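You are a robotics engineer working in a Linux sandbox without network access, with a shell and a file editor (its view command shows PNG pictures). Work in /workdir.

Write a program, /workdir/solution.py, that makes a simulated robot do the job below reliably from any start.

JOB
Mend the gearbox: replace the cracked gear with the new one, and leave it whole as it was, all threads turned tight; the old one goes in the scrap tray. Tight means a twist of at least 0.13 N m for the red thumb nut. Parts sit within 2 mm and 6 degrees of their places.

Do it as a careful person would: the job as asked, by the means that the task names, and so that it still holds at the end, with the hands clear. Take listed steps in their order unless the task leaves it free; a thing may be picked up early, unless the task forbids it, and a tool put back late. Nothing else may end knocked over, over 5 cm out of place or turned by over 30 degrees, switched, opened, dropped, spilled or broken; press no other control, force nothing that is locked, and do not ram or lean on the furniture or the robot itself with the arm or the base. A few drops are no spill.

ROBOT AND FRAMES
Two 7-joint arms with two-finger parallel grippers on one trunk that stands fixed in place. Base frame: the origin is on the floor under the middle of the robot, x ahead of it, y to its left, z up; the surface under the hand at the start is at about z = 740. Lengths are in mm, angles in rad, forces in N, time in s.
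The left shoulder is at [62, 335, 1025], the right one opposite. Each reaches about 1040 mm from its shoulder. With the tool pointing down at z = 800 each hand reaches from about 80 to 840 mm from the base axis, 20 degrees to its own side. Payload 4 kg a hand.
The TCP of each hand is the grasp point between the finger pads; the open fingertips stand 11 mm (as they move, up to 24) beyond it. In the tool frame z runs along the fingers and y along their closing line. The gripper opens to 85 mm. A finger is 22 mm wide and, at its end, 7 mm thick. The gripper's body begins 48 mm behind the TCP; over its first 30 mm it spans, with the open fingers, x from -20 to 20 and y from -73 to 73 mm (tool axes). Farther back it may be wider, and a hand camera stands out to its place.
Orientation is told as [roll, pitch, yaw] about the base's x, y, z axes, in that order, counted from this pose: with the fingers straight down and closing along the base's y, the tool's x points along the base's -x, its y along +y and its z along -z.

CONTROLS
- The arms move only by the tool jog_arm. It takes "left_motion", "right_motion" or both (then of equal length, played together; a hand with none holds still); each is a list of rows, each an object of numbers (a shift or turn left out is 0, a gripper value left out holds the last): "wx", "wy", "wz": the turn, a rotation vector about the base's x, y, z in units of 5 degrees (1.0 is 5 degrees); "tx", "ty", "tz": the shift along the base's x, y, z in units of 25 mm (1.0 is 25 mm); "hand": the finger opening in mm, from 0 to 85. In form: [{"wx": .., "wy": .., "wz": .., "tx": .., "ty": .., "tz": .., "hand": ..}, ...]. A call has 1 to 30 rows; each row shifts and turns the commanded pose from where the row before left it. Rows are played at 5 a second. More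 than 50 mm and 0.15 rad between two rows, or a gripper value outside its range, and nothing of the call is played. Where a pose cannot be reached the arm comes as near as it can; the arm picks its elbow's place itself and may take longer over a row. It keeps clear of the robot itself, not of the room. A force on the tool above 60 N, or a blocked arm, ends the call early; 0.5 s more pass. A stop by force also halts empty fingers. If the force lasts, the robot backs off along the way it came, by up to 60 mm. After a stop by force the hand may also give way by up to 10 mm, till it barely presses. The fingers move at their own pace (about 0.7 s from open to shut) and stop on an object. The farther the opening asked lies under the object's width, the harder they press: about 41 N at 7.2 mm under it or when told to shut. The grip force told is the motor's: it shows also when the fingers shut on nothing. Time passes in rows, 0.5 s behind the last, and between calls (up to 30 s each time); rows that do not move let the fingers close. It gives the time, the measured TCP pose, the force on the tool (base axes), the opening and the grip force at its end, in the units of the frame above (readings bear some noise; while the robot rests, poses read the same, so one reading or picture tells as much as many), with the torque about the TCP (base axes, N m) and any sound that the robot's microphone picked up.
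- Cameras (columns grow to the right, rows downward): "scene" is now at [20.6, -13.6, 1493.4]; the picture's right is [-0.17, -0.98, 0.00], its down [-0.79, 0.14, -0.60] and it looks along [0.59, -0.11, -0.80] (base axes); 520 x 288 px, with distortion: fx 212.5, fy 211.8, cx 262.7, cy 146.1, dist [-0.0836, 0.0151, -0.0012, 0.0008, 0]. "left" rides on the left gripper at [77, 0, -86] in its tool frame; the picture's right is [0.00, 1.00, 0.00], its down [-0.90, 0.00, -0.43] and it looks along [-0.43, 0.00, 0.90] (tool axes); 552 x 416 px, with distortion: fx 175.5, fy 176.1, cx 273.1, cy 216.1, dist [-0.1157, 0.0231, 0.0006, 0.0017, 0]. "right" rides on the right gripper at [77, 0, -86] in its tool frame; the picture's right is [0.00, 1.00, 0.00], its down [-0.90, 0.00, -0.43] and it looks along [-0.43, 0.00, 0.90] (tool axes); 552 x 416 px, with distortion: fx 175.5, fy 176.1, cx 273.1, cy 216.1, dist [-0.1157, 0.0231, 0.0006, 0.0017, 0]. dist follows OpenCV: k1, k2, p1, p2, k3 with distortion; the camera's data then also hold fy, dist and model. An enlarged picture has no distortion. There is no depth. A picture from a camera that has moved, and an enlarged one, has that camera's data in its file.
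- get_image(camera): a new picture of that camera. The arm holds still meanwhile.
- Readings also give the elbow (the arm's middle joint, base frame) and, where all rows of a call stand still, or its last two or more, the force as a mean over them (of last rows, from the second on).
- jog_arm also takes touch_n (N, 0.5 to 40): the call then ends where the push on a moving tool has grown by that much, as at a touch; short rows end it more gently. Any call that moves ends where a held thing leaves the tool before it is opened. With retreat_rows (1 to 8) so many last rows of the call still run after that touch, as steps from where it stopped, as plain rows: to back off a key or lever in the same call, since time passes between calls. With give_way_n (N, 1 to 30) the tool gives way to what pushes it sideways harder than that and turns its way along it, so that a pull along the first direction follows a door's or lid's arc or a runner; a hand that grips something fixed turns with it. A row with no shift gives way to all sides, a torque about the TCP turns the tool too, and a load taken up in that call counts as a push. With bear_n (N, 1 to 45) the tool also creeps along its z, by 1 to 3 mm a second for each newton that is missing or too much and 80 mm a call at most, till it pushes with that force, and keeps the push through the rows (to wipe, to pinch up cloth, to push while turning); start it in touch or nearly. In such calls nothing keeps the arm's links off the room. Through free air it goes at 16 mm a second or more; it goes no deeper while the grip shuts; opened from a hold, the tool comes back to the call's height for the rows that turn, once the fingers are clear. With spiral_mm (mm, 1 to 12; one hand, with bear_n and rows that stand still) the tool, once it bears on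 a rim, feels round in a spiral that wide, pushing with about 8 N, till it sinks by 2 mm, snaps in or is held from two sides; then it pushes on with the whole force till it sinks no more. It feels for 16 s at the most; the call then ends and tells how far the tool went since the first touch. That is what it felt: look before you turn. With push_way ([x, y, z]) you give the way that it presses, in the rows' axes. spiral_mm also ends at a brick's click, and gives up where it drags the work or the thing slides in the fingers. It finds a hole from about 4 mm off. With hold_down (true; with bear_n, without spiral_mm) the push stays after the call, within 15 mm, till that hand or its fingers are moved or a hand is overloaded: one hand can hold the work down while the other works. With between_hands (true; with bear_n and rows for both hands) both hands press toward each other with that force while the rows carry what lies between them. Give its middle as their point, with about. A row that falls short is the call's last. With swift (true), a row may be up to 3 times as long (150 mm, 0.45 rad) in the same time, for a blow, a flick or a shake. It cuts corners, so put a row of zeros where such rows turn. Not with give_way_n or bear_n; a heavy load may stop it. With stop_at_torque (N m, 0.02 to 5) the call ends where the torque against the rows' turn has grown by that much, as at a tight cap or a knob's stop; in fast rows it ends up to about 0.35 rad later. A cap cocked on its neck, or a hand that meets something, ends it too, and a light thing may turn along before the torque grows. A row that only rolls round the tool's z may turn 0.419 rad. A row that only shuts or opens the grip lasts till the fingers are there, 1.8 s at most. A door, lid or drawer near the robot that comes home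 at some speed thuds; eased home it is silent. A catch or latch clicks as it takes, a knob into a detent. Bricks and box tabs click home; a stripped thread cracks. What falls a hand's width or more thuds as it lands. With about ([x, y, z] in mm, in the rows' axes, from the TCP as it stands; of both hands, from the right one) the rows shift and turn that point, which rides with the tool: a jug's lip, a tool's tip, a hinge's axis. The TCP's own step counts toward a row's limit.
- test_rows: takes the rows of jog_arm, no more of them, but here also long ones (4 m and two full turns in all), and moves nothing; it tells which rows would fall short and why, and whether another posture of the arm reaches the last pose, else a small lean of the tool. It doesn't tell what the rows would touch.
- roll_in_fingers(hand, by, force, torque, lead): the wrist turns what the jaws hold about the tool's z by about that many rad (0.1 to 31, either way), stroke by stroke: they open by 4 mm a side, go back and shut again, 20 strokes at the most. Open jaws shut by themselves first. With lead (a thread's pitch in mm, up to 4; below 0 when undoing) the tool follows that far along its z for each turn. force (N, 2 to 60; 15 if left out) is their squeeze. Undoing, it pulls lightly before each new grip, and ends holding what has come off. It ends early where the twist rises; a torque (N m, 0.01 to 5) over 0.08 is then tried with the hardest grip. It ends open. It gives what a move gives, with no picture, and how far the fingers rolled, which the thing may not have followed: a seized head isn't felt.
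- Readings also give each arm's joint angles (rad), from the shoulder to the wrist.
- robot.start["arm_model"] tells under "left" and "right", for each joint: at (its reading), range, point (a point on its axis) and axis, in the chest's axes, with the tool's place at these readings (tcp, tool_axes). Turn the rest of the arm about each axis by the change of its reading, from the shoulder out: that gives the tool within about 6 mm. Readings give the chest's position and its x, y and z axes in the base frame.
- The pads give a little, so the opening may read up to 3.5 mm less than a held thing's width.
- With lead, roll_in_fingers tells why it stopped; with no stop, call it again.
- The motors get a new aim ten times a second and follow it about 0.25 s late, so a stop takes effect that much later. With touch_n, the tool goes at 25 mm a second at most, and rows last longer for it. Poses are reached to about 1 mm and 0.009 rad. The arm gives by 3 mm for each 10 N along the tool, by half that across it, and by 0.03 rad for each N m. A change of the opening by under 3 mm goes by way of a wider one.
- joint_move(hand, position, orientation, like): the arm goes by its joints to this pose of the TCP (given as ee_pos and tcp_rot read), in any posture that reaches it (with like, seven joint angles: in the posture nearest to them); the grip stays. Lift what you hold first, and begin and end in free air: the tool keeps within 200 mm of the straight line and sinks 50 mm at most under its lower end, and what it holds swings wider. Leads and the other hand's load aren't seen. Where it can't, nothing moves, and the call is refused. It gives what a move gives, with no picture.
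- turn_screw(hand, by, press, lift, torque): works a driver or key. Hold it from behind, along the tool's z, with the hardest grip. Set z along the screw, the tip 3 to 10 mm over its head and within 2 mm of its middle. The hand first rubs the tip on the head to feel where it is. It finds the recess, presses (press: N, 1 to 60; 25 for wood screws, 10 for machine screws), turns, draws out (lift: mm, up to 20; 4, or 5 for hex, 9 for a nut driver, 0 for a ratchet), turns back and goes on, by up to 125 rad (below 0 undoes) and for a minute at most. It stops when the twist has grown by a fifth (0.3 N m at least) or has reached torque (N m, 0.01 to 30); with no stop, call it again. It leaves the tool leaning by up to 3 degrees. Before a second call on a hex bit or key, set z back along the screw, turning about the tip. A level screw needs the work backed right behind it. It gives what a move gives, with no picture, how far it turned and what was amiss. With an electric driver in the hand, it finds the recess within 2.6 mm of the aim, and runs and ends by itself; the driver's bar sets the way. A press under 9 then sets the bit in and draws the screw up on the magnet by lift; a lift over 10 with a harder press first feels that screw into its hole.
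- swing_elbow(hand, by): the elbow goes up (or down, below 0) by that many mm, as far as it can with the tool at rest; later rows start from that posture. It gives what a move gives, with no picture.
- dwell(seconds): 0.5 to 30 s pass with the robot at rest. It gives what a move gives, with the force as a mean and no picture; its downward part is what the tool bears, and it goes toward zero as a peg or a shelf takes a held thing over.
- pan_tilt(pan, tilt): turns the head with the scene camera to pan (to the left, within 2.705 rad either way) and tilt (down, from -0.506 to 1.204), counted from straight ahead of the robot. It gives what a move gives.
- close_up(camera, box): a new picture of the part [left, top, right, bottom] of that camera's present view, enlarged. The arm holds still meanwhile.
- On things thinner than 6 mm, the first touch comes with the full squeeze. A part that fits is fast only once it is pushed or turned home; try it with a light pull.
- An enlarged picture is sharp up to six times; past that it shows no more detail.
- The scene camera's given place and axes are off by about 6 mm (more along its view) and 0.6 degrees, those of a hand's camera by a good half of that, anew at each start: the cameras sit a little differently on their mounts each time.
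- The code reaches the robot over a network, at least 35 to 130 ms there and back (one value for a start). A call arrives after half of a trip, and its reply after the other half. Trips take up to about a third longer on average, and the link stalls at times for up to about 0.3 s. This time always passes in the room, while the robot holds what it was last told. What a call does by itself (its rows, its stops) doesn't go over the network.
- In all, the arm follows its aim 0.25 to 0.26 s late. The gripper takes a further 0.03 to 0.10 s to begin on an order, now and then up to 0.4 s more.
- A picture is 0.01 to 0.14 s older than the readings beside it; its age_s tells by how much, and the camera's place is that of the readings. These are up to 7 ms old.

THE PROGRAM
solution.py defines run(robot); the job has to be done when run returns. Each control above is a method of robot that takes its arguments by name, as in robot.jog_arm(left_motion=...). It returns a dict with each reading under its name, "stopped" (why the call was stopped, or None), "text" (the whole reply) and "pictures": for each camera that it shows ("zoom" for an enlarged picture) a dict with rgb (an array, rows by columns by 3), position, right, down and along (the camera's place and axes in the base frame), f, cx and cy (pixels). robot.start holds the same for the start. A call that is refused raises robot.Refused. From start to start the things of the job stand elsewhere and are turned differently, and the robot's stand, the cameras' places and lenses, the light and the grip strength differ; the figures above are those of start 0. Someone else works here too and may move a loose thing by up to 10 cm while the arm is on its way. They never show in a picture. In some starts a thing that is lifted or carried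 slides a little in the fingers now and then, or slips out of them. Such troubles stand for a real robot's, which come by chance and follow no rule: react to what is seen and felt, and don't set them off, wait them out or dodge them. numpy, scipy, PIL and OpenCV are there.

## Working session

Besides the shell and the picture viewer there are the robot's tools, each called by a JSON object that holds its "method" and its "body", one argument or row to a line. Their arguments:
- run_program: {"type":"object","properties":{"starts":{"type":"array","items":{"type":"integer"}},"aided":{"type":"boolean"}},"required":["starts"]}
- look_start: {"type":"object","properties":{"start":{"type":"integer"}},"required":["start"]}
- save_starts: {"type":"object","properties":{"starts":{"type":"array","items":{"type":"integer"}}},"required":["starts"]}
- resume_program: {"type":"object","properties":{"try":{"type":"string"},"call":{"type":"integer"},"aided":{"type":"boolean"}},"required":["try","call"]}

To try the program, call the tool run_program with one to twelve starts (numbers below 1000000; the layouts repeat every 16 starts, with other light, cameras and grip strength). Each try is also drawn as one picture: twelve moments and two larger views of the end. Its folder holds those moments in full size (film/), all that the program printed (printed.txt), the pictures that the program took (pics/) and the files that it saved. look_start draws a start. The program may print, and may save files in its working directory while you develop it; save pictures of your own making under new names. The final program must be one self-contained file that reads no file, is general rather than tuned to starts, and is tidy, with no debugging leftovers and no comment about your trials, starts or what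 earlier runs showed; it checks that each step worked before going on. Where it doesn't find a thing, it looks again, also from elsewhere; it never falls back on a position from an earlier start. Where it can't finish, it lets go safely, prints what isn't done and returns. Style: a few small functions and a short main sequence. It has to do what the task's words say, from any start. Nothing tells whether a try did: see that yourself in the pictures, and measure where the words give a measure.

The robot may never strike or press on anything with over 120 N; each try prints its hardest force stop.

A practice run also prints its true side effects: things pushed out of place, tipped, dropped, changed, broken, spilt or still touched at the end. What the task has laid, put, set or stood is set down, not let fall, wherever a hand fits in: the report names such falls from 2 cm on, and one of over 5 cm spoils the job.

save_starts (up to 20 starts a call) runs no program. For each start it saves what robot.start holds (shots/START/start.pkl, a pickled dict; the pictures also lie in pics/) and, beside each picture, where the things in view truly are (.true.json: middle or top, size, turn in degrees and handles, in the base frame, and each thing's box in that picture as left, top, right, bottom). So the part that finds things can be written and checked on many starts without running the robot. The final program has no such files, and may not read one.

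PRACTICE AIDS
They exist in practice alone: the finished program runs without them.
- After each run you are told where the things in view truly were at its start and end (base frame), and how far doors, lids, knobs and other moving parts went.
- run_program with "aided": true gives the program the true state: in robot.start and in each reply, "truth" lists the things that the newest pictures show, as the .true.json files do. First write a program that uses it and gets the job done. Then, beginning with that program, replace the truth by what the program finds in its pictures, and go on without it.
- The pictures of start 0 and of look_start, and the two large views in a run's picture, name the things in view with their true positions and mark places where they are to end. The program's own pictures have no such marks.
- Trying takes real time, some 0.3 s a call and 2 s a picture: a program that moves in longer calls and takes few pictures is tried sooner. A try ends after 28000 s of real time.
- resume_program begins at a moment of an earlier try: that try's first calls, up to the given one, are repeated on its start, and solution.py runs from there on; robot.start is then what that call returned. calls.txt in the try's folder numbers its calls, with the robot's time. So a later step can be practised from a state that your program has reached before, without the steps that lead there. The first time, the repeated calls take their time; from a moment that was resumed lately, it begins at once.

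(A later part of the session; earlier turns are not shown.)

View /workdir/all_scene.png

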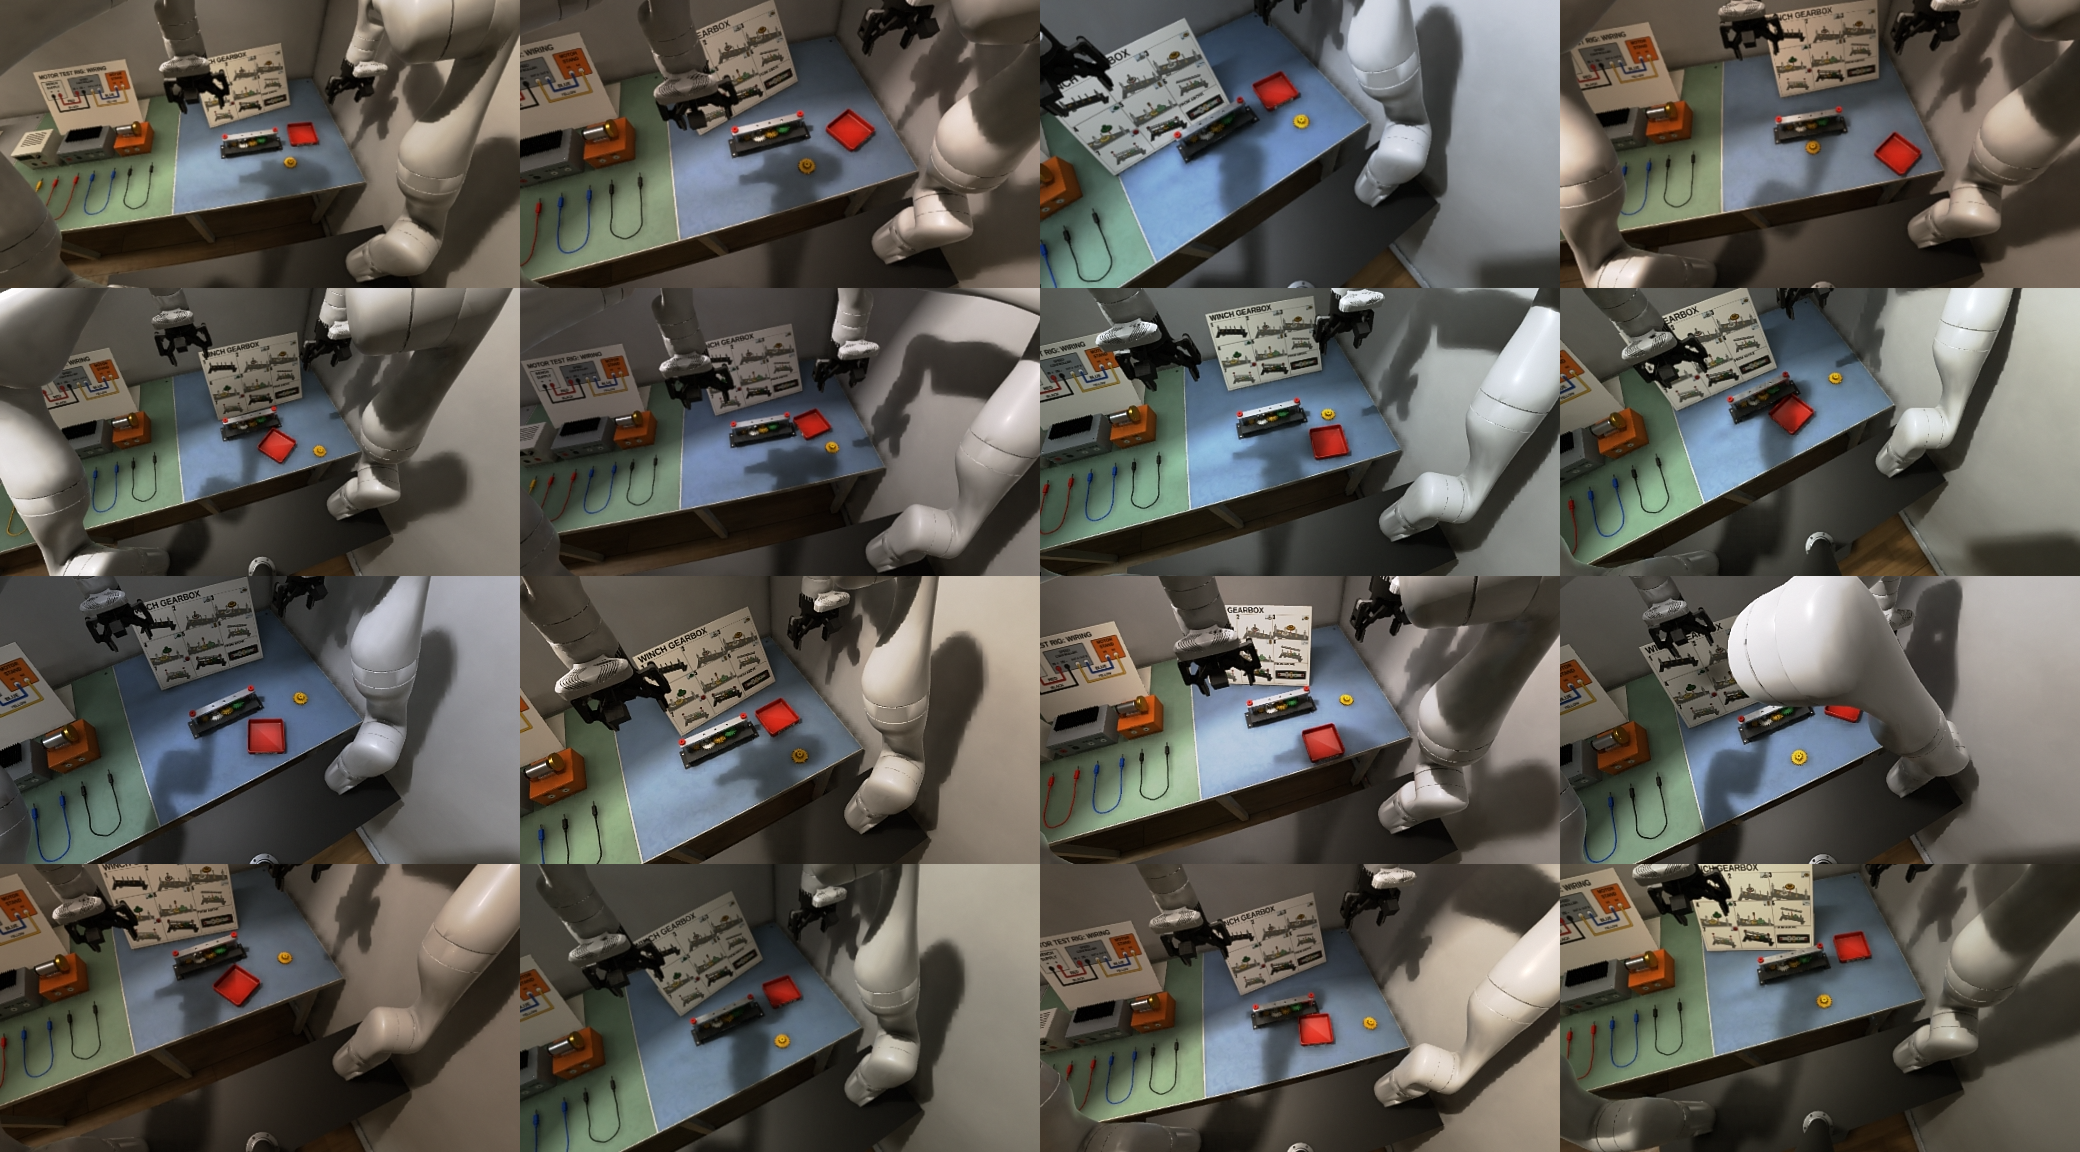

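```bash
cd /workdir; cat > solution.py <<'E'
import numpy as np
from scipy.spatial.transform import Rotation as Rot
R0=np.diag([-1.,1,-1])
def pose(r,h): return np.array(r[h+'_ee_pos']), Rot.from_euler('xyz',r[h+'_tcp_rot'])
def go(robot,r,h,p,rot,hand=None):
    p0,r0=pose(r,h)
    d=np.array(p)-p0; w=(rot*r0.inv()).as_rotvec()
    n=int(max(1,np.ceil(np.linalg.norm(d)/40),np.ceil(np.linalg.norm(w)/.13)))
    row=dict(zip(['tx','ty','tz'],d/n/25)); row.update(zip(['wx','wy','wz'],np.degrees(w)/n/5))
    row={k:float(v) for k,v in row.items()}
    if hand is not None: row['hand']=hand
    r=robot.jog_arm(**{h+'_motion':[row]*n+[{}]*2})
    print(r['text'], list(r['pictures']))
    return r
def run(robot):
    r=robot.start
    r=go(robot,r,'left',[450,250,1100],Rot.identity())
    robot.close_up(camera="scene", box=[195,40,245,80])
    robot.close_up(camera="scene", box=[240,40,290,80])
    robot.close_up(camera="scene", box=[195,80,245,125])
    robot.close_up(camera="scene", box=[240,75,295,120])
    r=go(robot,r,'right',[520,-64,920],Rot.identity())
    robot.close_up(camera="right", box=[150,170,400,330])
    r=go(robot,r,'right',[500,-64,880],Rot.from_euler('y',-.6))
    robot.close_up(camera="right", box=[120,120,430,330])
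    robot.close_up(camera="right", box=[220,170,330,280])
    r=go(robot,r,'right',[520,-64,810],Rot.from_euler('y',-1.0))
    robot.close_up(camera="right", box=[120,120,430,330])
    robot.close_up(camera="right", box=[220,170,330,280])
E
```

```text
(no output)
```

{"method": "run_program", "body": {
  "starts": [0]
}}

```text
start 0: the program ran to its end; ended at 11 s after 13 calls; force stops 0; side effects: none; picture: runs/003_start0/film.png
truly, at the start (base frame, mm): white gear middle [584.0, -26.0, 799.0], turned -90.0 degrees; new gear middle [476.0, -207.0, 749.0], turned 113.0 degrees; green gear middle [584.0, -103.0, 808.0], turned -90.0 degrees; bridge bar middle [584.0, -60.0, 826.0], turned -90.0 degrees; red thumb nut middle [584.0, 42.0, 836.0], turned -90.0 degrees; red thumb nut middle [584.0, -162.0, 836.0], turned -90.0 degrees; cracked gear middle [584.0, -64.0, 794.0], turned -90.0 degrees; scrap tray top [609.0, -295.0, 744.0], turned -94.0 degrees; scrap tray middle [609.0, -295.0, 754.0], turned -94.0 degrees; motor pinion middle [584.0, 12.0, 781.0], turned to 0.0 degrees (shut 0.0, open 360.0)
truly, at the end (base frame, mm): white gear middle [584.0, -26.0, 799.0], turned -90.0 degrees; new gear middle [476.0, -207.0, 749.0], turned 113.0 degrees; green gear middle [584.0, -103.0, 808.0], turned -90.0 degrees; brass sleeve middle [584.0, -64.0, 812.0], turned -90.0 degrees; bridge bar middle [584.0, -60.0, 826.0], turned -90.0 degrees; red thumb nut middle [584.0, 42.0, 836.0], turned -90.0 degrees; red thumb nut middle [584.0, -162.0, 836.0], turned -90.0 degrees; cracked gear middle [584.0, -64.0, 794.0], turned -90.0 degrees; scrap tray top [609.0, -295.0, 744.0], turned -94.0 degrees; motor pinion middle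 [584.0, 12.0, 781.0], turned to 0.0 degrees (shut 0.0, open 360.0); scrap tray middle [609.0, -295.0, 754.0], turned -94.0 degrees; gearbox leaflet middle [869.0, -71.0, 873.0], turned -78.0 degrees; black plug middle [550.0, 367.0, 745.0], turned -90.0 degrees; black lead middle [442.0, 412.0, 743.0]; black plug middle [550.0, 457.0, 745.0], turned -90.0 degrees; motor stand middle [699.0, 447.0, 806.0], turned -90.0 degrees
truly, parts that move: motor pinion turns from 0 (shut) to 360 (open) degrees: 0 at the start, 0 to 0 on the way, 0 at the end
, -0.6]
left_mean force: [0.0, 0.36, 0.0]
left_moment: [0.03, 0.01, -0.02]
left_grip_width: 85.3
left_finger_force: 0.1
left_joint angles: [0.002, 0.216, -0.255, 1.447, 0.054, 1.485, 2.887]
left_elbow: [153.7, 333.6, 1436.0]
right_ee_pos: [519.6, -64.2, 919.4]
right_tcp_rot: [0.0, -0.002, 0.0]
right_contact_force: [-0.2, 0.1, 0.4]
right_mean force: [-0.07, 0.36, 0.04]
right_moment: [0.02, 0.02, 0.01]
right_grip_width: 85.0
right_finger_force: 0.0
right_joint angles: [1.112, 0.866, 1.178, 1.417, -0.798, 1.379, -3.06]
right_elbow: [211.9, -43.4, 1293.9]
right joints allow a turn about the tool's z of: [0.175, -6.283]
chest position: [0.2, -0.0, 1024.6]
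chest axes: [[1.0, 0.0, 0.0], [0.0, 1.0, 0.0], [0.0, 0.0, 1.0]]
head pan, tilt: [-0.176, 0.923] []
t: 7.6
left_ee_pos: [449.9, 249.5, 1100.2]
left_tcp_rot: [-0.001, 0.0, 0.0]
left_contact_force: [0.7, 0.1, -0.1]
left_mean force: [-0.02, 0.11, -0.27]
left_moment: [-0.02, -0.01, -0.03]
left_grip_width: 85.3
left_finger_force: 0.0
left_joint angles: [0.002, 0.216, -0.255, 1.447, 0.054, 1.485, 2.887]
left_elbow: [153.7, 333.6, 1436.0]
right_ee_pos: [500.0, -63.6, 879.8]
right_tcp_rot: [-0.002, -0.595, -0.002]
right_contact_force: [0.4, 0.1, -0.3]
right_mean force: [0.17, 0.07, -0.12]
right_moment: [0.0, -0.01, -0.01]
right_grip_width: 85.0
right_finger_force: 0.1
right_joint angles: [1.614, 0.895, 1.349, 2.075, -1.293, 0.536, -2.7]
right_elbow: [55.6, 3.0, 1283.1]
right joints allow a turn about the tool's z of: [0.349, -6.283]
chest position: [0.2, -0.0, 1024.6]
chest axes: [[1.0, 0.0, 0.0], [0.0, 1.0, 0.0], [0.0, 0.0, 1.0]]
head pan, tilt: [-0.176, 0.923] []
t: 10.3
left_ee_pos: [450.0, 249.5, 1100.2]
left_tcp_rot: [-0.001, 0.0, 0.0]
left_contact_force: [0.1, 0.4, 0.7]
left_mean force: [-0.04, -0.18, 0.17]
left_moment: [0.0, 0.0, 0.02]
left_grip_width: 85.3
left_finger_force: 0.1
left_joint angles: [0.002, 0.216, -0.255, 1.447, 0.054, 1.485, 2.887]
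left_elbow: [153.7, 333.6, 1436.0]
right_ee_pos: [520.6, -64.1, 810.4]
right_tcp_rot: [-0.003, -1.004, 0.002]
right_contact_force: [0.4, -0.4, 0.5]
right_mean force: [0.43, 0.48, -0.35]
right_moment: [0.04, -0.02, -0.02]
right_grip_width: 85.0
right_finger_force: 0.2
right_joint angles: [1.768, 1.541, 1.395, 2.264, -2.429, 0.62, -2.189]
right_elbow: [-13.4, 85.8, 1030.9]
right joints allow a turn about the tool's z of: [1.571, -1.047]
chest position: [0.2, -0.0, 1024.6]
chest axes: [[1.0, 0.0, 0.0], [0.0, 1.0, 0.0], [0.0, 0.0, 1.0]]
head pan, tilt: [-0.176, 0.923] []
```

```bash
cd /workdir; ls runs/003_start0/pics; cat > mont.py <<'E'
import sys
from PIL import Image, ImageDraw
out=sys.argv[1]; cols=int(sys.argv[2]); fs=sys.argv[3:]
ims=[Image.open(f).convert('RGB') for f in fs]
w=max(i.width for i in ims); h=max(i.height for i in ims)
m=Image.new('RGB',(w*cols,h*((len(ims)+cols-1)//cols)))
for k,i in enumerate(ims):
    ImageDraw.Draw(i).text((3,3),'/'.join(fs[k].split('/')[-3:]),fill=(255,255,0))
    m.paste(i,(w*(k%cols),h*(k//cols)))
m.save(out)
E
python3 mont.py m1.png 2 $(ls runs/003_start0/pics/*zoom.png | head -4); python3 mont.py m2.png 3 $(ls runs/003_start0/pics/*zoom.png | tail -5)
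```

```text
000_left.json
000_left.png
000_right.json
000_right.png
000_scene.json
000_scene.png
002_zoom.json
002_zoom.png
003_zoom.json
003_zoom.png
004_zoom.json
004_zoom.png
005_zoom.json
005_zoom.png
008_zoom.json
008_zoom.png
010_zoom.json
010_zoom.png
011_zoom.json
011_zoom.png
013_zoom.json
013_zoom.png
014_zoom.json
014_zoom.png
```

View /workdir/m1.png

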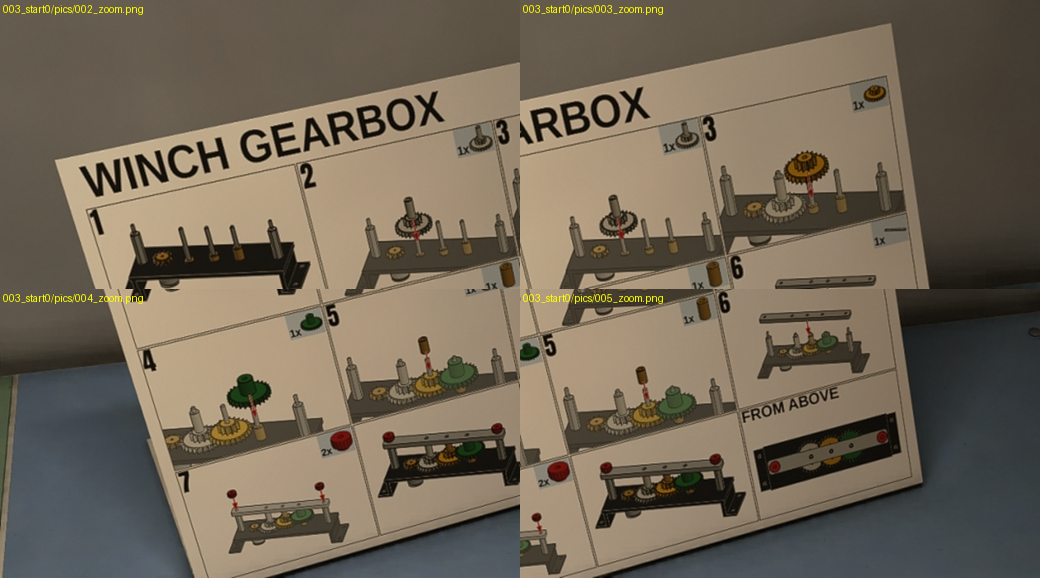

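View /workdir/m2.png

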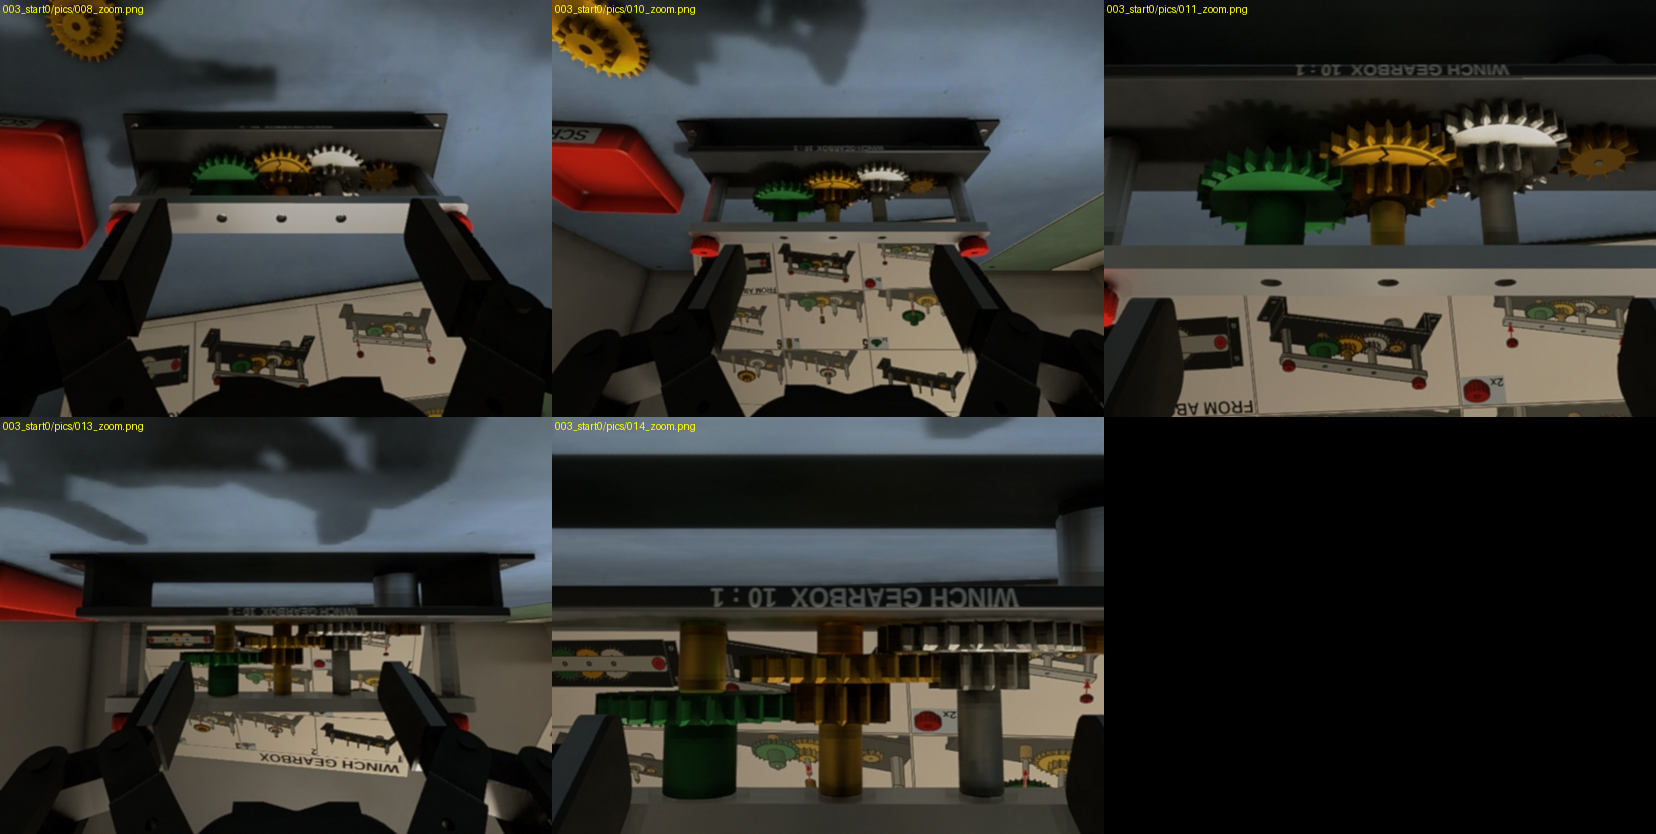

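```bash
cd /workdir; cat > base_exp.py <<'E'
import numpy as np
from scipy.spatial.transform import Rotation as Rot
class Arm:
    def __init__(s,robot,h='right'):
        s.robot=robot; s.h=h; s.r=robot.start
    @property
    def p(s): return np.array(s.r[s.h+'_ee_pos'])
    @property
    def rot(s): return Rot.from_euler('xyz',s.r[s.h+'_tcp_rot'])
    def show(s,tag=''):
        r=s.r;h=s.h
        known=('ee_pos','tcp_rot','contact_force','mean force','moment','grip_width','finger_force','joint angles','elbow','chest','head pan','t:','joints allow')
        extra=[l for l in r['text'].split('\n') if not any(k in l[:32] for k in known)]
        print(tag,'t',r['t'],r[h+'_ee_pos'],r[h+'_tcp_rot'],'F',r.get(h+'_mean force',r[h+'_contact_force']),'M',r[h+'_moment'],'w',r[h+'_grip_width'],r[h+'_finger_force'],r['stopped'] or '',extra or '')
    def jog(s,rows,tag='',**k):
        s.r=s.robot.jog_arm(**{s.h+'_motion':rows},**k); s.show(tag); return s.r
    def rows(s,d,w=(0,0,0),step=40,hand=None,n=None):
        d=np.array(d,float); w=np.array(w,float)
        n=n or int(max(1,np.ceil(np.linalg.norm(d)/step),np.ceil(np.linalg.norm(w)/.13)))
        row=dict(zip(['tx','ty','tz'],d/n/25)); row.update(zip(['wx','wy','wz'],np.degrees(w)/n/5))
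        row={k:float(v) for k,v in row.items()}
        if hand is not None: row['hand']=float(hand)
        return [row]*n
    def go(s,p,rot=None,hand=None,step=40,tag='go',**k):
        if rot is None: rot=s.rot
        elif np.isscalar(rot): rot=Rot.from_euler('z',rot)
        return s.jog(s.rows(np.array(p)-s.p,(rot*s.rot.inv()).as_rotvec(),step,hand)+([] if k else [{}]*2),tag,**k)
    def fine(s,p,rot=None,hand=None):
        s.go(p,rot,hand)
        for i in range(2):
            if np.linalg.norm(s.p-p)<.2: break
            s.go(p,rot,tag='fine')
    def grip(s,w): return s.jog([{'hand':float(w)},{},{}],'grip')
    def roll(s,**k):
        s.r=s.robot.roll_in_fingers(hand=s.h,**k); s.show('roll %s'%k); return s.r
    def zoom(s,box=(200,200,346,330)):
        r=s.robot.close_up(camera=s.h,box=list(box))
        return r
def truth(r,name=''):
    return [(t['name'],t.get('centre'),t.get('yaw'),t.get('tilt')) for t in r.get('truth',[]) if name in t['name'] and 'centre' in t]
E
cat base_exp.py - > solution.py <<'E'
def run(robot):
    a=Arm(robot); L=Arm(robot,'left')
    L.go([450,250,1100],0)
    a.r=L.r
    a.go([584,-162,930],np.pi/2,hand=40)
    a.zoom()
    a.fine([584,-162,880],np.pi/2,hand=0)
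    a.zoom()
    a.go([584,-162,840],np.pi/2,touch_n=3,step=3,tag='touch')
    a.go([584,-162,880],np.pi/2,hand=34)
    a.fine([584,-162,856],np.pi/2)
    a.zoom()
    a.grip(0)
    print(truth(a.zoom(),'nut'))
    for i in range(5):
        a.roll(by=-12.,lead=-1.,force=30)
        print(truth(a.zoom(),'nut'))
        if a.r['right_finger_force']>5: break
    a.go(a.p+[0,0,30])
    print(truth(a.zoom(),'nut'))
E
```

```text
(no output)
```

{"method": "run_program", "body": {
  "starts": [0],
  "aided": true
}}

```text
start 0: the program ran to its end; ended at 228 s after 25 calls; force stops 0; side effects: drive nut1 is still touched; picture: runs/004_start0/film.png
truly, at the start (base frame, mm): white gear middle [584.0, -26.0, 799.0], turned -90.0 degrees; new gear middle [476.0, -207.0, 749.0], turned 113.0 degrees; green gear middle [584.0, -103.0, 808.0], turned -90.0 degrees; bridge bar middle [584.0, -60.0, 826.0], turned -90.0 degrees; red thumb nut middle [584.0, 42.0, 836.0], turned -90.0 degrees; red thumb nut middle [584.0, -162.0, 836.0], turned -90.0 degrees; cracked gear middle [584.0, -64.0, 794.0], turned -90.0 degrees; scrap tray top [609.0, -295.0, 744.0], turned -94.0 degrees; scrap tray middle [609.0, -295.0, 754.0], turned -94.0 degrees; motor pinion middle [584.0, 12.0, 781.0], turned to 0.0 degrees (shut 0.0, open 360.0)
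truly, at the end (base frame, mm): white gear middle [584.0, -26.0, 799.0], turned -90.0 degrees; new gear middle [476.0, -207.0, 749.0], turned 113.0 degrees; green gear middle [584.0, -103.0, 808.0], turned -90.0 degrees; bridge bar middle [584.0, -60.0, 826.0], turned -90.0 degrees; red thumb nut middle [584.0, 42.0, 836.0], turned -90.0 degrees; red thumb nut middle [585.0, -162.0, 877.0], turned 31.0 degrees; cracked gear middle [584.0, -64.0, 794.0], turned -90.0 degrees; scrap tray top [609.0, -295.0, 744.0], turned -94.0 degrees; scrap tray middle [609.0, -295.0, 754.0], turned -94.0 degrees; motor pinion middle [584.0, 12.0, 781.0], turned to 0.0 degrees (shut 0.0, open 360.0); gearbox leaflet middle [869.0, -71.0, 873.0], turned -78.0 degrees; black plug middle [550.0, 367.0, 745.0], turned -90.0 degrees; black lead middle [442.0, 412.0, 743.0]; black plug middle [550.0, 457.0, 745.0], turned -90.0 degrees; motor stand middle [699.0, 447.0, 806.0], turned -90.0 degrees
truly, parts that move: motor pinion turns from 0 (shut) to 360 (open) degrees: 0 at the start, 0 to 0 on the way, 0 at the end
orce on the tool changed by as much as was asked; the commanded pose now lies on the row's line, as far along as the tool got ["stopped in row 7 (right hand): the force on the tool changed by as much as was asked; the commanded pose now lies on the row's line, as far along as the tool got"]
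go t 13.0 [584.2, -162.1, 879.5] [0.0, 0.004, 1.566] F [-0.36, 0.0, 0.45] M [0.02, 0.02, 0.01] w 33.9 0.1  
go t 14.3 [584.2, -161.6, 855.9] [0.004, -0.004, 1.573] F [0.16, 0.36, -0.3] M [-0.02, -0.03, -0.03] w 33.9 0.0  
fine t 15.5 [583.9, -162.7, 856.2] [0.004, -0.004, 1.573] F [-0.29, -0.15, 0.03] M [0.01, 0.0, 0.0] w 33.9 0.1  
fine t 16.7 [584.1, -161.6, 856.3] [-0.003, 0.007, 1.573] F [-0.13, 0.05, 0.27] M [-0.01, -0.01, -0.02] w 33.9 0.1  
grip t 18.5 [584.0, -161.6, 856.3] [-0.003, 0.007, 1.573] F [-0.14, -0.28, 0.2] M [0.04, -0.01, -0.01] w 19.7 40.8  
[('red thumb nut', [584.0, 42.0, 836.0], -90.0, 0), ('red thumb nut', [584.0, -162.0, 836.0], -90.0, 0)]
roll {'by': -12.0, 'lead': -1.0, 'force': 30} t 78.8 [583.9, -162.0, 858.0] [0.011, -0.002, -2.147] F [-0.01, -0.04, -0.08] M [0.01, 0.03, 0.02] w 29.4 0.0  ['fingers rolled: -12.008', 'strokes: 5']
[('red thumb nut', [584.0, 42.0, 836.0], -90.0, 0), ('red thumb nut', [584.0, -162.0, 838.0], -124.0, 0)]
roll {'by': -12.0, 'lead': -1.0, 'force': 30} t 138.1 [584.0, -162.0, 859.9] [-0.002, -0.007, 0.438] F [0.13, -0.12, 0.0] M [-0.01, 0.01, -0.01] w 29.4 0.1  ['fingers rolled: -12.008', 'strokes: 5']
[('red thumb nut', [584.0, 42.0, 836.0], -90.0, 0), ('red thumb nut', [584.0, -162.0, 840.0], -156.0, 0)]
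roll {'by': -12.0, 'lead': -1.0, 'force': 30} t 206.7 [584.2, -162.4, 861.5] [0.014, -0.004, -0.134] F [-0.15, -0.15, 0.0] M [-0.01, -0.02, 0.0] w 29.4 0.2  ['fingers rolled: -12.008', 'strokes: 5']
[('red thumb nut', [584.0, 42.0, 836.0], -90.0, 0), ('red thumb nut', [584.0, -162.0, 841.0], 171.0, 0)]
roll {'by': -12.0, 'lead': -1.0, 'force': 30} t 226.1 [584.3, -163.0, 867.3] [0.014, -0.007, 0.567] F [0.0, 0.2, 0.0] M [-0.03, -0.01, 0.02] w 19.8 41.1 it has come off its thread and is still held ['fingers rolled: -3.84', 'strokes: 2', 'stopped: it has come off its thread and is still held']
[('red thumb nut', [584.0, 42.0, 836.0], -90.0, 0), ('red thumb nut', [584.0, -163.0, 847.0], 31.0, 1)]
go t 227.7 [584.7, -162.1, 897.5] [0.014, -0.007, 0.567] F [-0.07, 0.03, 0.77] M [-0.01, -0.02, -0.03] w 19.8 40.2  
[('red thumb nut', [584.0, 42.0, 836.0], -90.0, 0), ('red thumb nut', [585.0, -162.0, 877.0], 31.0, 1)]
```

```bash
cd /workdir; head -c 2500 runs/004_start0/printed.txt; python3 mont.py m2.png 3 $(ls runs/004_start0/pics/*zoom.png | sed -n '1p;2p;3p;4p;8p;9p')
```

```text
go t 2.0 [450.0, 249.8, 1100.5] [-0.001, 0.0, 0.0] F [-0.07, 0.78, -0.08] M [0.01, -0.04, 0.02] w 85.3 0.0  
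go t 5.7 [584.8, -161.6, 930.4] [0.003, 0.0, 1.574] F [0.22, 0.33, 0.0] M [0.0, 0.0, -0.01] w 40.5 0.1  
go t 7.2 [582.9, -162.4, 880.3] [-0.002, 0.003, 1.564] F [0.01, -0.05, -0.69] M [-0.01, 0.01, 0.0] w 0.3 29.1  
fine t 8.5 [584.5, -162.1, 879.2] [-0.002, 0.002, 1.572] F [0.2, 0.21, 0.25] M [-0.02, 0.04, -0.02] w 0.3 28.2  
fine t 9.7 [584.8, -161.2, 880.5] [-0.002, 0.002, 1.574] F [0.0, -0.26, 0.25] M [-0.01, 0.0, 0.03] w 0.3 28.6  
touch t 11.8 [583.7, -161.9, 866.4] [-0.002, -0.005, 1.574] F [-0.6, 0.1, 1.0] M [0.02, 0.0, 0.01] w 0.3 28.4 stopped in row 7 (right hand): the force on the tool changed by as much as was asked; the commanded pose now lies on the row's line, as far along as the tool got ["stopped in row 7 (right hand): the force on the tool changed by as much as was asked; the commanded pose now lies on the row's line, as far along as the tool got"]
go t 13.0 [584.2, -162.1, 879.5] [0.0, 0.004, 1.566] F [-0.36, 0.0, 0.45] M [0.02, 0.02, 0.01] w 33.9 0.1  
go t 14.3 [584.2, -161.6, 855.9] [0.004, -0.004, 1.573] F [0.16, 0.36, -0.3] M [-0.02, -0.03, -0.03] w 33.9 0.0  
fine t 15.5 [583.9, -162.7, 856.2] [0.004, -0.004, 1.573] F [-0.29, -0.15, 0.03] M [0.01, 0.0, 0.0] w 33.9 0.1  
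fine t 16.7 [584.1, -161.6, 856.3] [-0.003, 0.007, 1.573] F [-0.13, 0.05, 0.27] M [-0.01, -0.01, -0.02] w 33.9 0.1  
grip t 18.5 [584.0, -161.6, 856.3] [-0.003, 0.007, 1.573] F [-0.14, -0.28, 0.2] M [0.04, -0.01, -0.01] w 19.7 40.8  
[('red thumb nut', [584.0, 42.0, 836.0], -90.0, 0), ('red thumb nut', [584.0, -162.0, 836.0], -90.0, 0)]
roll {'by': -12.0, 'lead': -1.0, 'force': 30} t 78.8 [583.9, -162.0, 858.0] [0.011, -0.002, -2.147] F [-0.01, -0.04, -0.08] M [0.01, 0.03, 0.02] w 29.4 0.0  ['fingers rolled: -12.008', 'strokes: 5']
[('red thumb nut', [584.0, 42.0, 836.0], -90.0, 0), ('red thumb nut', [584.0, -162.0, 838.0], -124.0, 0)]
roll {'by': -12.0, 'lead': -1.0, 'force': 30} t 138.1 [584.0, -162.0, 859.9] [-0.002, -0.007, 0.438] F [0.13, -0.12, 0.0] M [-0.01, 0.01, -0.01] w 29.4 0.1  ['fingers rolled: -12.008', 'strokes: 5']
[('red thumb nut', [584.0, 42.0, 836.0], -90.0, 0), ('red thumb nut', [584.0, -162.0, 840.0], -156.0, 0)]
roll {'by': -12.0, 'lead': -1.0, 'force': 30} t 206.7 [584.2, -162.4, 861.5] [0.014, -0.004, -0.134] F [-0.15, -0.15, 0.0] M [-0.01, -0.02, 0.0] w 29.4 0.2  ['fingers rolled: -12.008', 'strokes: 5']
[('red thumb nut', [584.0, 4
```

View /workdir/m2.png

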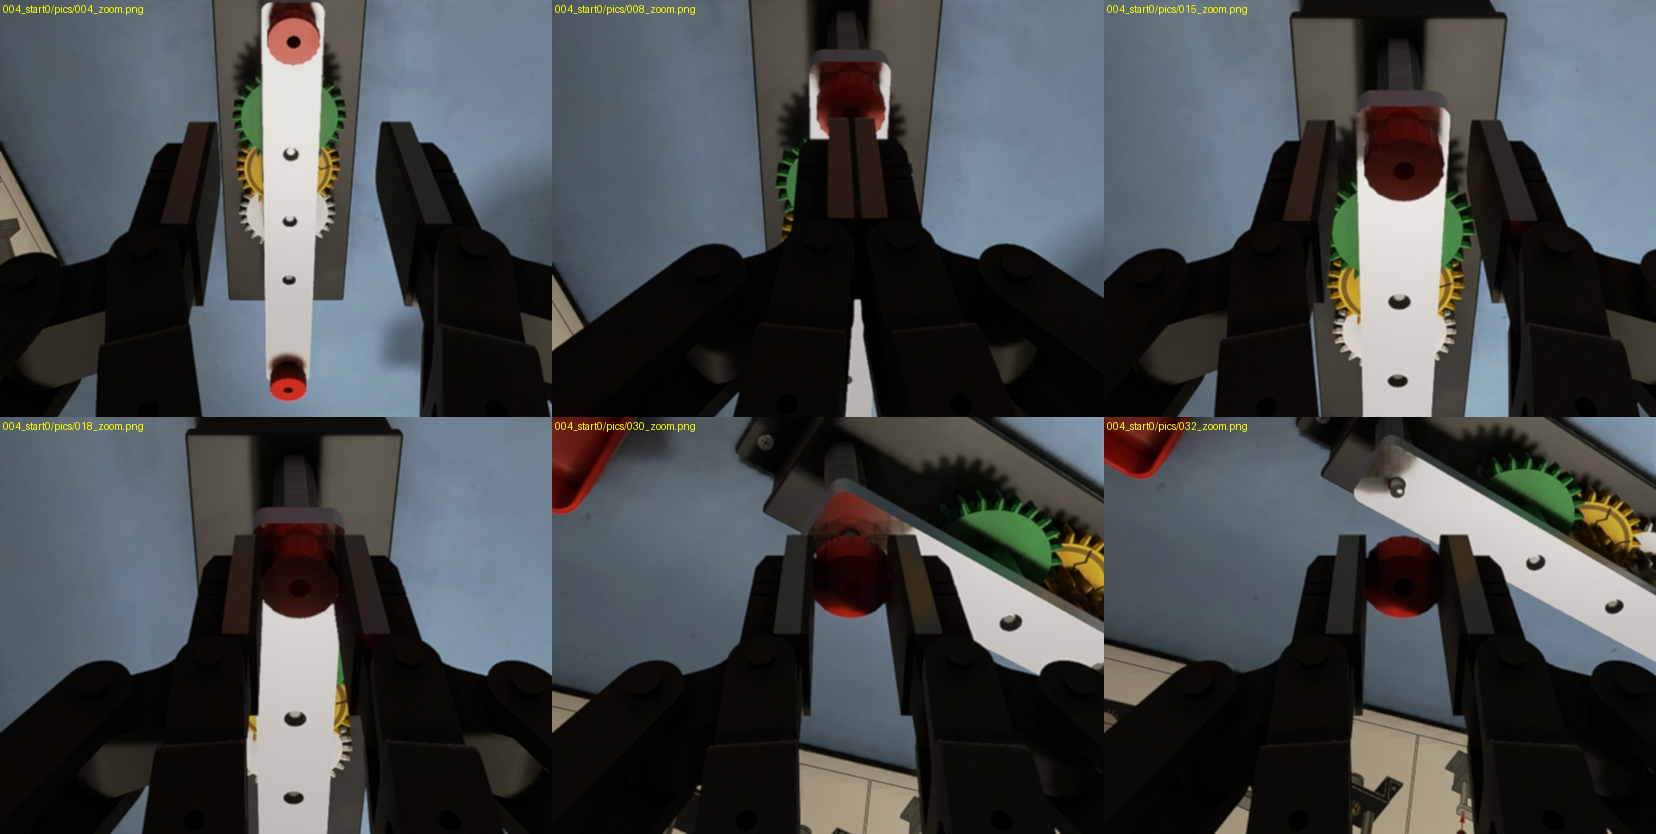

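```bash
cd /workdir; cat base_exp.py - > solution.py <<'E'
def run(robot):
    a=Arm(robot); L=Arm(robot,'left')
    a.show=lambda *k:None
    L.show=a.show
    L.go([450,250,1100],0)
    a.r=L.r
    a.go([584,-162,930],np.pi/2,hand=40)
    c=np.array([584,-162,930.])
    def rep(t): print(t,(a.p-c).round(1),np.round(np.array(a.r['right_tcp_rot'])-[0,0,np.pi/2],3))
    rep('s')
    for i in range(3):
        a.jog([{},{}]); rep('still')
    for i in range(6):
        a.jog([{'tx':.01},{},{}]); c+=[.25,0,0]; rep('.25')
    for i in range(6):
        a.jog([{'tz':-.04},{},{}]); c+=[0,0,-1]; rep('1')
    for i in range(8):
        a.jog([{'tz':.4*(-1)**i},{},{}]); c+=[0,0,10*(-1)**i]; rep('10')
    for i in range(3):
        a.jog([{'tx':.001},{},{}]); c+=[.025,0,0]; rep('.025')
    for i in range(3):
        a.jog([{'hand':30+5*i},{},{}]); rep('hand')
E
```

```text
(no output)
```

{"method": "run_program", "body": {
  "starts": [0],
  "aided": true
}}

```text
start 0: the program ran to its end; ended at 42 s after 31 calls; force stops 0; side effects: none; picture: runs/005_start0/film.png
truly, at the start (base frame, mm): white gear middle [584.0, -26.0, 799.0], turned -90.0 degrees; new gear middle [476.0, -207.0, 749.0], turned 113.0 degrees; green gear middle [584.0, -103.0, 808.0], turned -90.0 degrees; bridge bar middle [584.0, -60.0, 826.0], turned -90.0 degrees; red thumb nut middle [584.0, 42.0, 836.0], turned -90.0 degrees; red thumb nut middle [584.0, -162.0, 836.0], turned -90.0 degrees; cracked gear middle [584.0, -64.0, 794.0], turned -90.0 degrees; scrap tray top [609.0, -295.0, 744.0], turned -94.0 degrees; scrap tray middle [609.0, -295.0, 754.0], turned -94.0 degrees; motor pinion middle [584.0, 12.0, 781.0], turned to 0.0 degrees (shut 0.0, open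 360.0)
truly, at the end (base frame, mm): white gear middle [584.0, -26.0, 799.0], turned -90.0 degrees; new gear middle [476.0, -207.0, 749.0], turned 113.0 degrees; green gear middle [584.0, -103.0, 808.0], turned -90.0 degrees; bridge bar middle [584.0, -60.0, 826.0], turned -90.0 degrees; red thumb nut middle [584.0, 42.0, 836.0], turned -90.0 degrees; red thumb nut middle [584.0, -162.0, 836.0], turned -90.0 degrees; cracked gear middle [584.0, -64.0, 794.0], turned -90.0 degrees; scrap tray top [609.0, -295.0, 744.0], turned -94.0 degrees; scrap tray middle [609.0, -295.0, 754.0], turned -94.0 degrees; motor pinion middle [584.0, 12.0, 781.0], turned to 0.0 degrees (shut 0.0, open 360.0); gearbox leaflet middle [869.0, -71.0, 873.0], turned -78.0 degrees; black plug middle [550.0, 367.0, 745.0], turned -90.0 degrees; black lead middle [442.0, 412.0, 743.0]; black plug middle [550.0, 457.0, 745.0], turned -90.0 degrees; motor stand middle [699.0, 447.0, 806.0], turned -90.0 degrees
truly, parts that move: motor pinion turns from 0 (shut) to 360 (open) degrees: 0 at the start, 0 to 0 on the way, 0 at the end
s [1.2 0.4 0.3] [0.002 0.005 0.   ]
still [1.1 0.3 0.4] [ 0.002  0.005 -0.002]
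still [1.1 0.3 0.3] [ 0.002  0.005 -0.002]
still [1.1 0.3 0.3] [ 0.002  0.005 -0.002]
.25 [0.9 0.3 0.3] [ 0.002  0.005 -0.002]
.25 [0.6 0.3 0.3] [ 0.002  0.005 -0.002]
.25 [0.4 0.3 0.3] [ 0.002  0.005 -0.002]
.25 [0.1 0.3 0.3] [ 0.002  0.005 -0.002]
.25 [0.5 0.2 0.3] [ 0.002  0.005 -0.002]
.25 [0.3 0.2 0.5] [ 0.002  0.005 -0.002]
1 [0.2 0.2 0. ] [ 0.002  0.005 -0.002]
1 [0.3 0.3 0.2] [ 0.002  0.005 -0.002]
1 [0.3 0.2 0. ] [ 0.002  0.005 -0.002]
1 [0.3 0.2 0.2] [ 0.002  0.005 -0.002]
1 [0.2 0.3 0. ] [ 0.002  0.005 -0.002]
1 [ 0.3  0.5 -0.2] [ 0.002  0.005 -0.002]
10 [0.  0.2 0.2] [ 0.002  0.005 -0.002]
10 [-0.2  0.2  0.1] [ 0.002  0.005 -0.002]
10 [0.1 0.1 0.8] [ 0.002  0.005 -0.002]
10 [0.2 0.3 0.3] [ 0.002  0.005 -0.002]
10 [0.1 0.1 0.2] [ 0.002  0.005 -0.002]
10 [-0.2  0.5  0. ] [ 0.002  0.005 -0.002]
10 [-0.1  0.4  0.6] [ 0.002  0.005 -0.002]
10 [-0.1  0.4 -0.4] [ 0.002  0.005 -0.002]
.025 [-0.   0.4 -0.2] [ 0.002  0.005 -0.002]
.025 [-0.   0.4 -0.2] [ 0.002  0.005 -0.002]
.025 [-0.1  0.4 -0.2] [ 0.002  0.005 -0.002]
hand [-0.1  0.4 -0.2] [ 0.002  0.005 -0.002]
hand [-0.1  0.4 -0.2] [ 0.002  0.005 -0.002]
hand [-0.1  0.4 -0.2] [ 0.002  0.005 -0.002]
```

```bash
cd /workdir; cat > ortho.py <<'E'
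import pickle,numpy as np,cv2,json
def project(pic,P):
    d=P-pic['position']; z=d@pic['along']; x=d@pic['right']/z; y=d@pic['down']/z
    if 'dist' in pic:
        k1,k2,p1,p2,k3=pic['dist']; r2=x*x+y*y; g=1+k1*r2+k2*r2**2+k3*r2**3
        x,y=x*g+2*p1*x*y+p2*(r2+2*x*x), y*g+p1*(r2+2*y*y)+2*p2*x*y
    return np.stack([pic['f']*x+pic['cx'],pic.get('fy',pic['f'])*y+pic['cy']],-1)
def ortho(pic,c,half,z,res=1.):
    xs=c[0]+np.arange(half[0],-half[0],-res); ys=c[1]+np.arange(half[1],-half[1],-res)
    X,Y=np.meshgrid(xs,ys,indexing='ij'); uv=project(pic,np.stack([X,Y,np.full_like(X,z)],-1)).astype(np.float32)
    return cv2.remap(pic['rgb'],uv[...,0],uv[...,1],cv2.INTER_CUBIC)
if __name__=='__main__':
    T=[]
    for i in range(16):
        s=pickle.load(open(f'shots/{i}/start.pkl','rb'))
        t=[x for c in ['left','right','scene'] for x in json.load(open(f'shots/{i}/pics/000_{c}.true.json'))['things'] if x['name']=='bridge bar'][0]
        o=ortho(s['pictures']['left'],t['centre'],(350,500),740,2.).copy()
        for k in range(-300,301,100):
            cv2.line(o,(0,175-k//2),(500,175-k//2),(255,255,0) if k==0 else (90,90,90))
        for k in range(-400,401,100):
            cv2.line(o,(250-k//2,0),(250-k//2,350),(255,255,0) if k==0 else (90,90,90))
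        T.append(o)
    m=np.vstack([np.hstack(T[i*4:i*4+4]) for i in range(4)])
    cv2.imwrite('m1.png',m[...,::-1])
    print({k:v for k,v in s['pictures']['left'].items() if k!='rgb'})
E
python3 ortho.py
cat base_exp.py - > solution.py <<'E'
Y=np.pi/2
def fine(a,p,hand=None,yaw=Y):
    p=np.array(p,float)
    a.go(p,yaw,hand)
    for i in range(3):
        if np.abs(a.p-p).max()<.35: break
        a.jog(a.rows(p-a.p)+[{}],'fine')
def down(a,z,n=3):
    a.jog(a.rows([0,0,z-a.p[2]],step=3),'down',touch_n=n)
def up(a,z): a.jog(a.rows([0,0,z-a.p[2]],step=15)+[{}],'up')
def T(a,name,box=(200,200,346,330)): print(truth(a.zoom(box),name))
def park(a,xy,z,w,name):
    a.go([*xy,890],Y); T(a,name)
    a.go([*xy,z+8],Y); down(a,z-3); a.grip(w+14); T(a,name); up(a,z+50); T(a,name,(200,160,346,290)); up(a,890)
def pick(a,xy,z,w,name):
    a.go([*xy,890],Y,hand=w+14); T(a,name,(200,160,346,290))
    fine(a,[*xy,z]); T(a,name); a.grip(0); T(a,name); up(a,890); T(a,name)
def run(robot):
    a=Arm(robot); L=Arm(robot,'left')
    L.go([450,400,1100],0)
    a.r=L.r
    for y,xy in ((-162,(490,30)),(42,(490,80))):
        a.go([584,y,930],Y,hand=34)
        fine(a,[584,y,856])
        for i in range(5):
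            a.roll(by=-25.,lead=-1.,force=30)
            if a.r['stopped']: break
        up(a,890)
        park(a,xy,766,20,'nut')
    pick(a,(584,-60),847.5,24,'bar'); park(a,(425,-20),765.5,24,'bar')
    pick(a,(584,-64.2),830.5,12,'sleeve'); park(a,(490,130),767.5,12,'sleeve')
    pick(a,(584,-102.5),829.5,20,'green'); park(a,(490,-40),774.5,20,'green')
    pick(a,(584,-64.2),818.5,28,'crack'); park(a,(609,-295),777.5,28,'crack')
E
```

```text
{'position': array([ 367.5,  114.7, 1184. ]), 'right': array([-2.6e-03,  1.0e+00,  7.0e-04]), 'down': array([0.9021, 0.002 , 0.4316]), 'along': array([ 0.4316,  0.0018, -0.9021]), 'f': 175.5, 'cx': 273.1, 'cy': 216.1, 'fy': 176.1, 'dist': array([-0.1157,  0.0231,  0.0006,  0.0017,  0.    ]), 'model': 'radial', 'age_s': 0.038}
```

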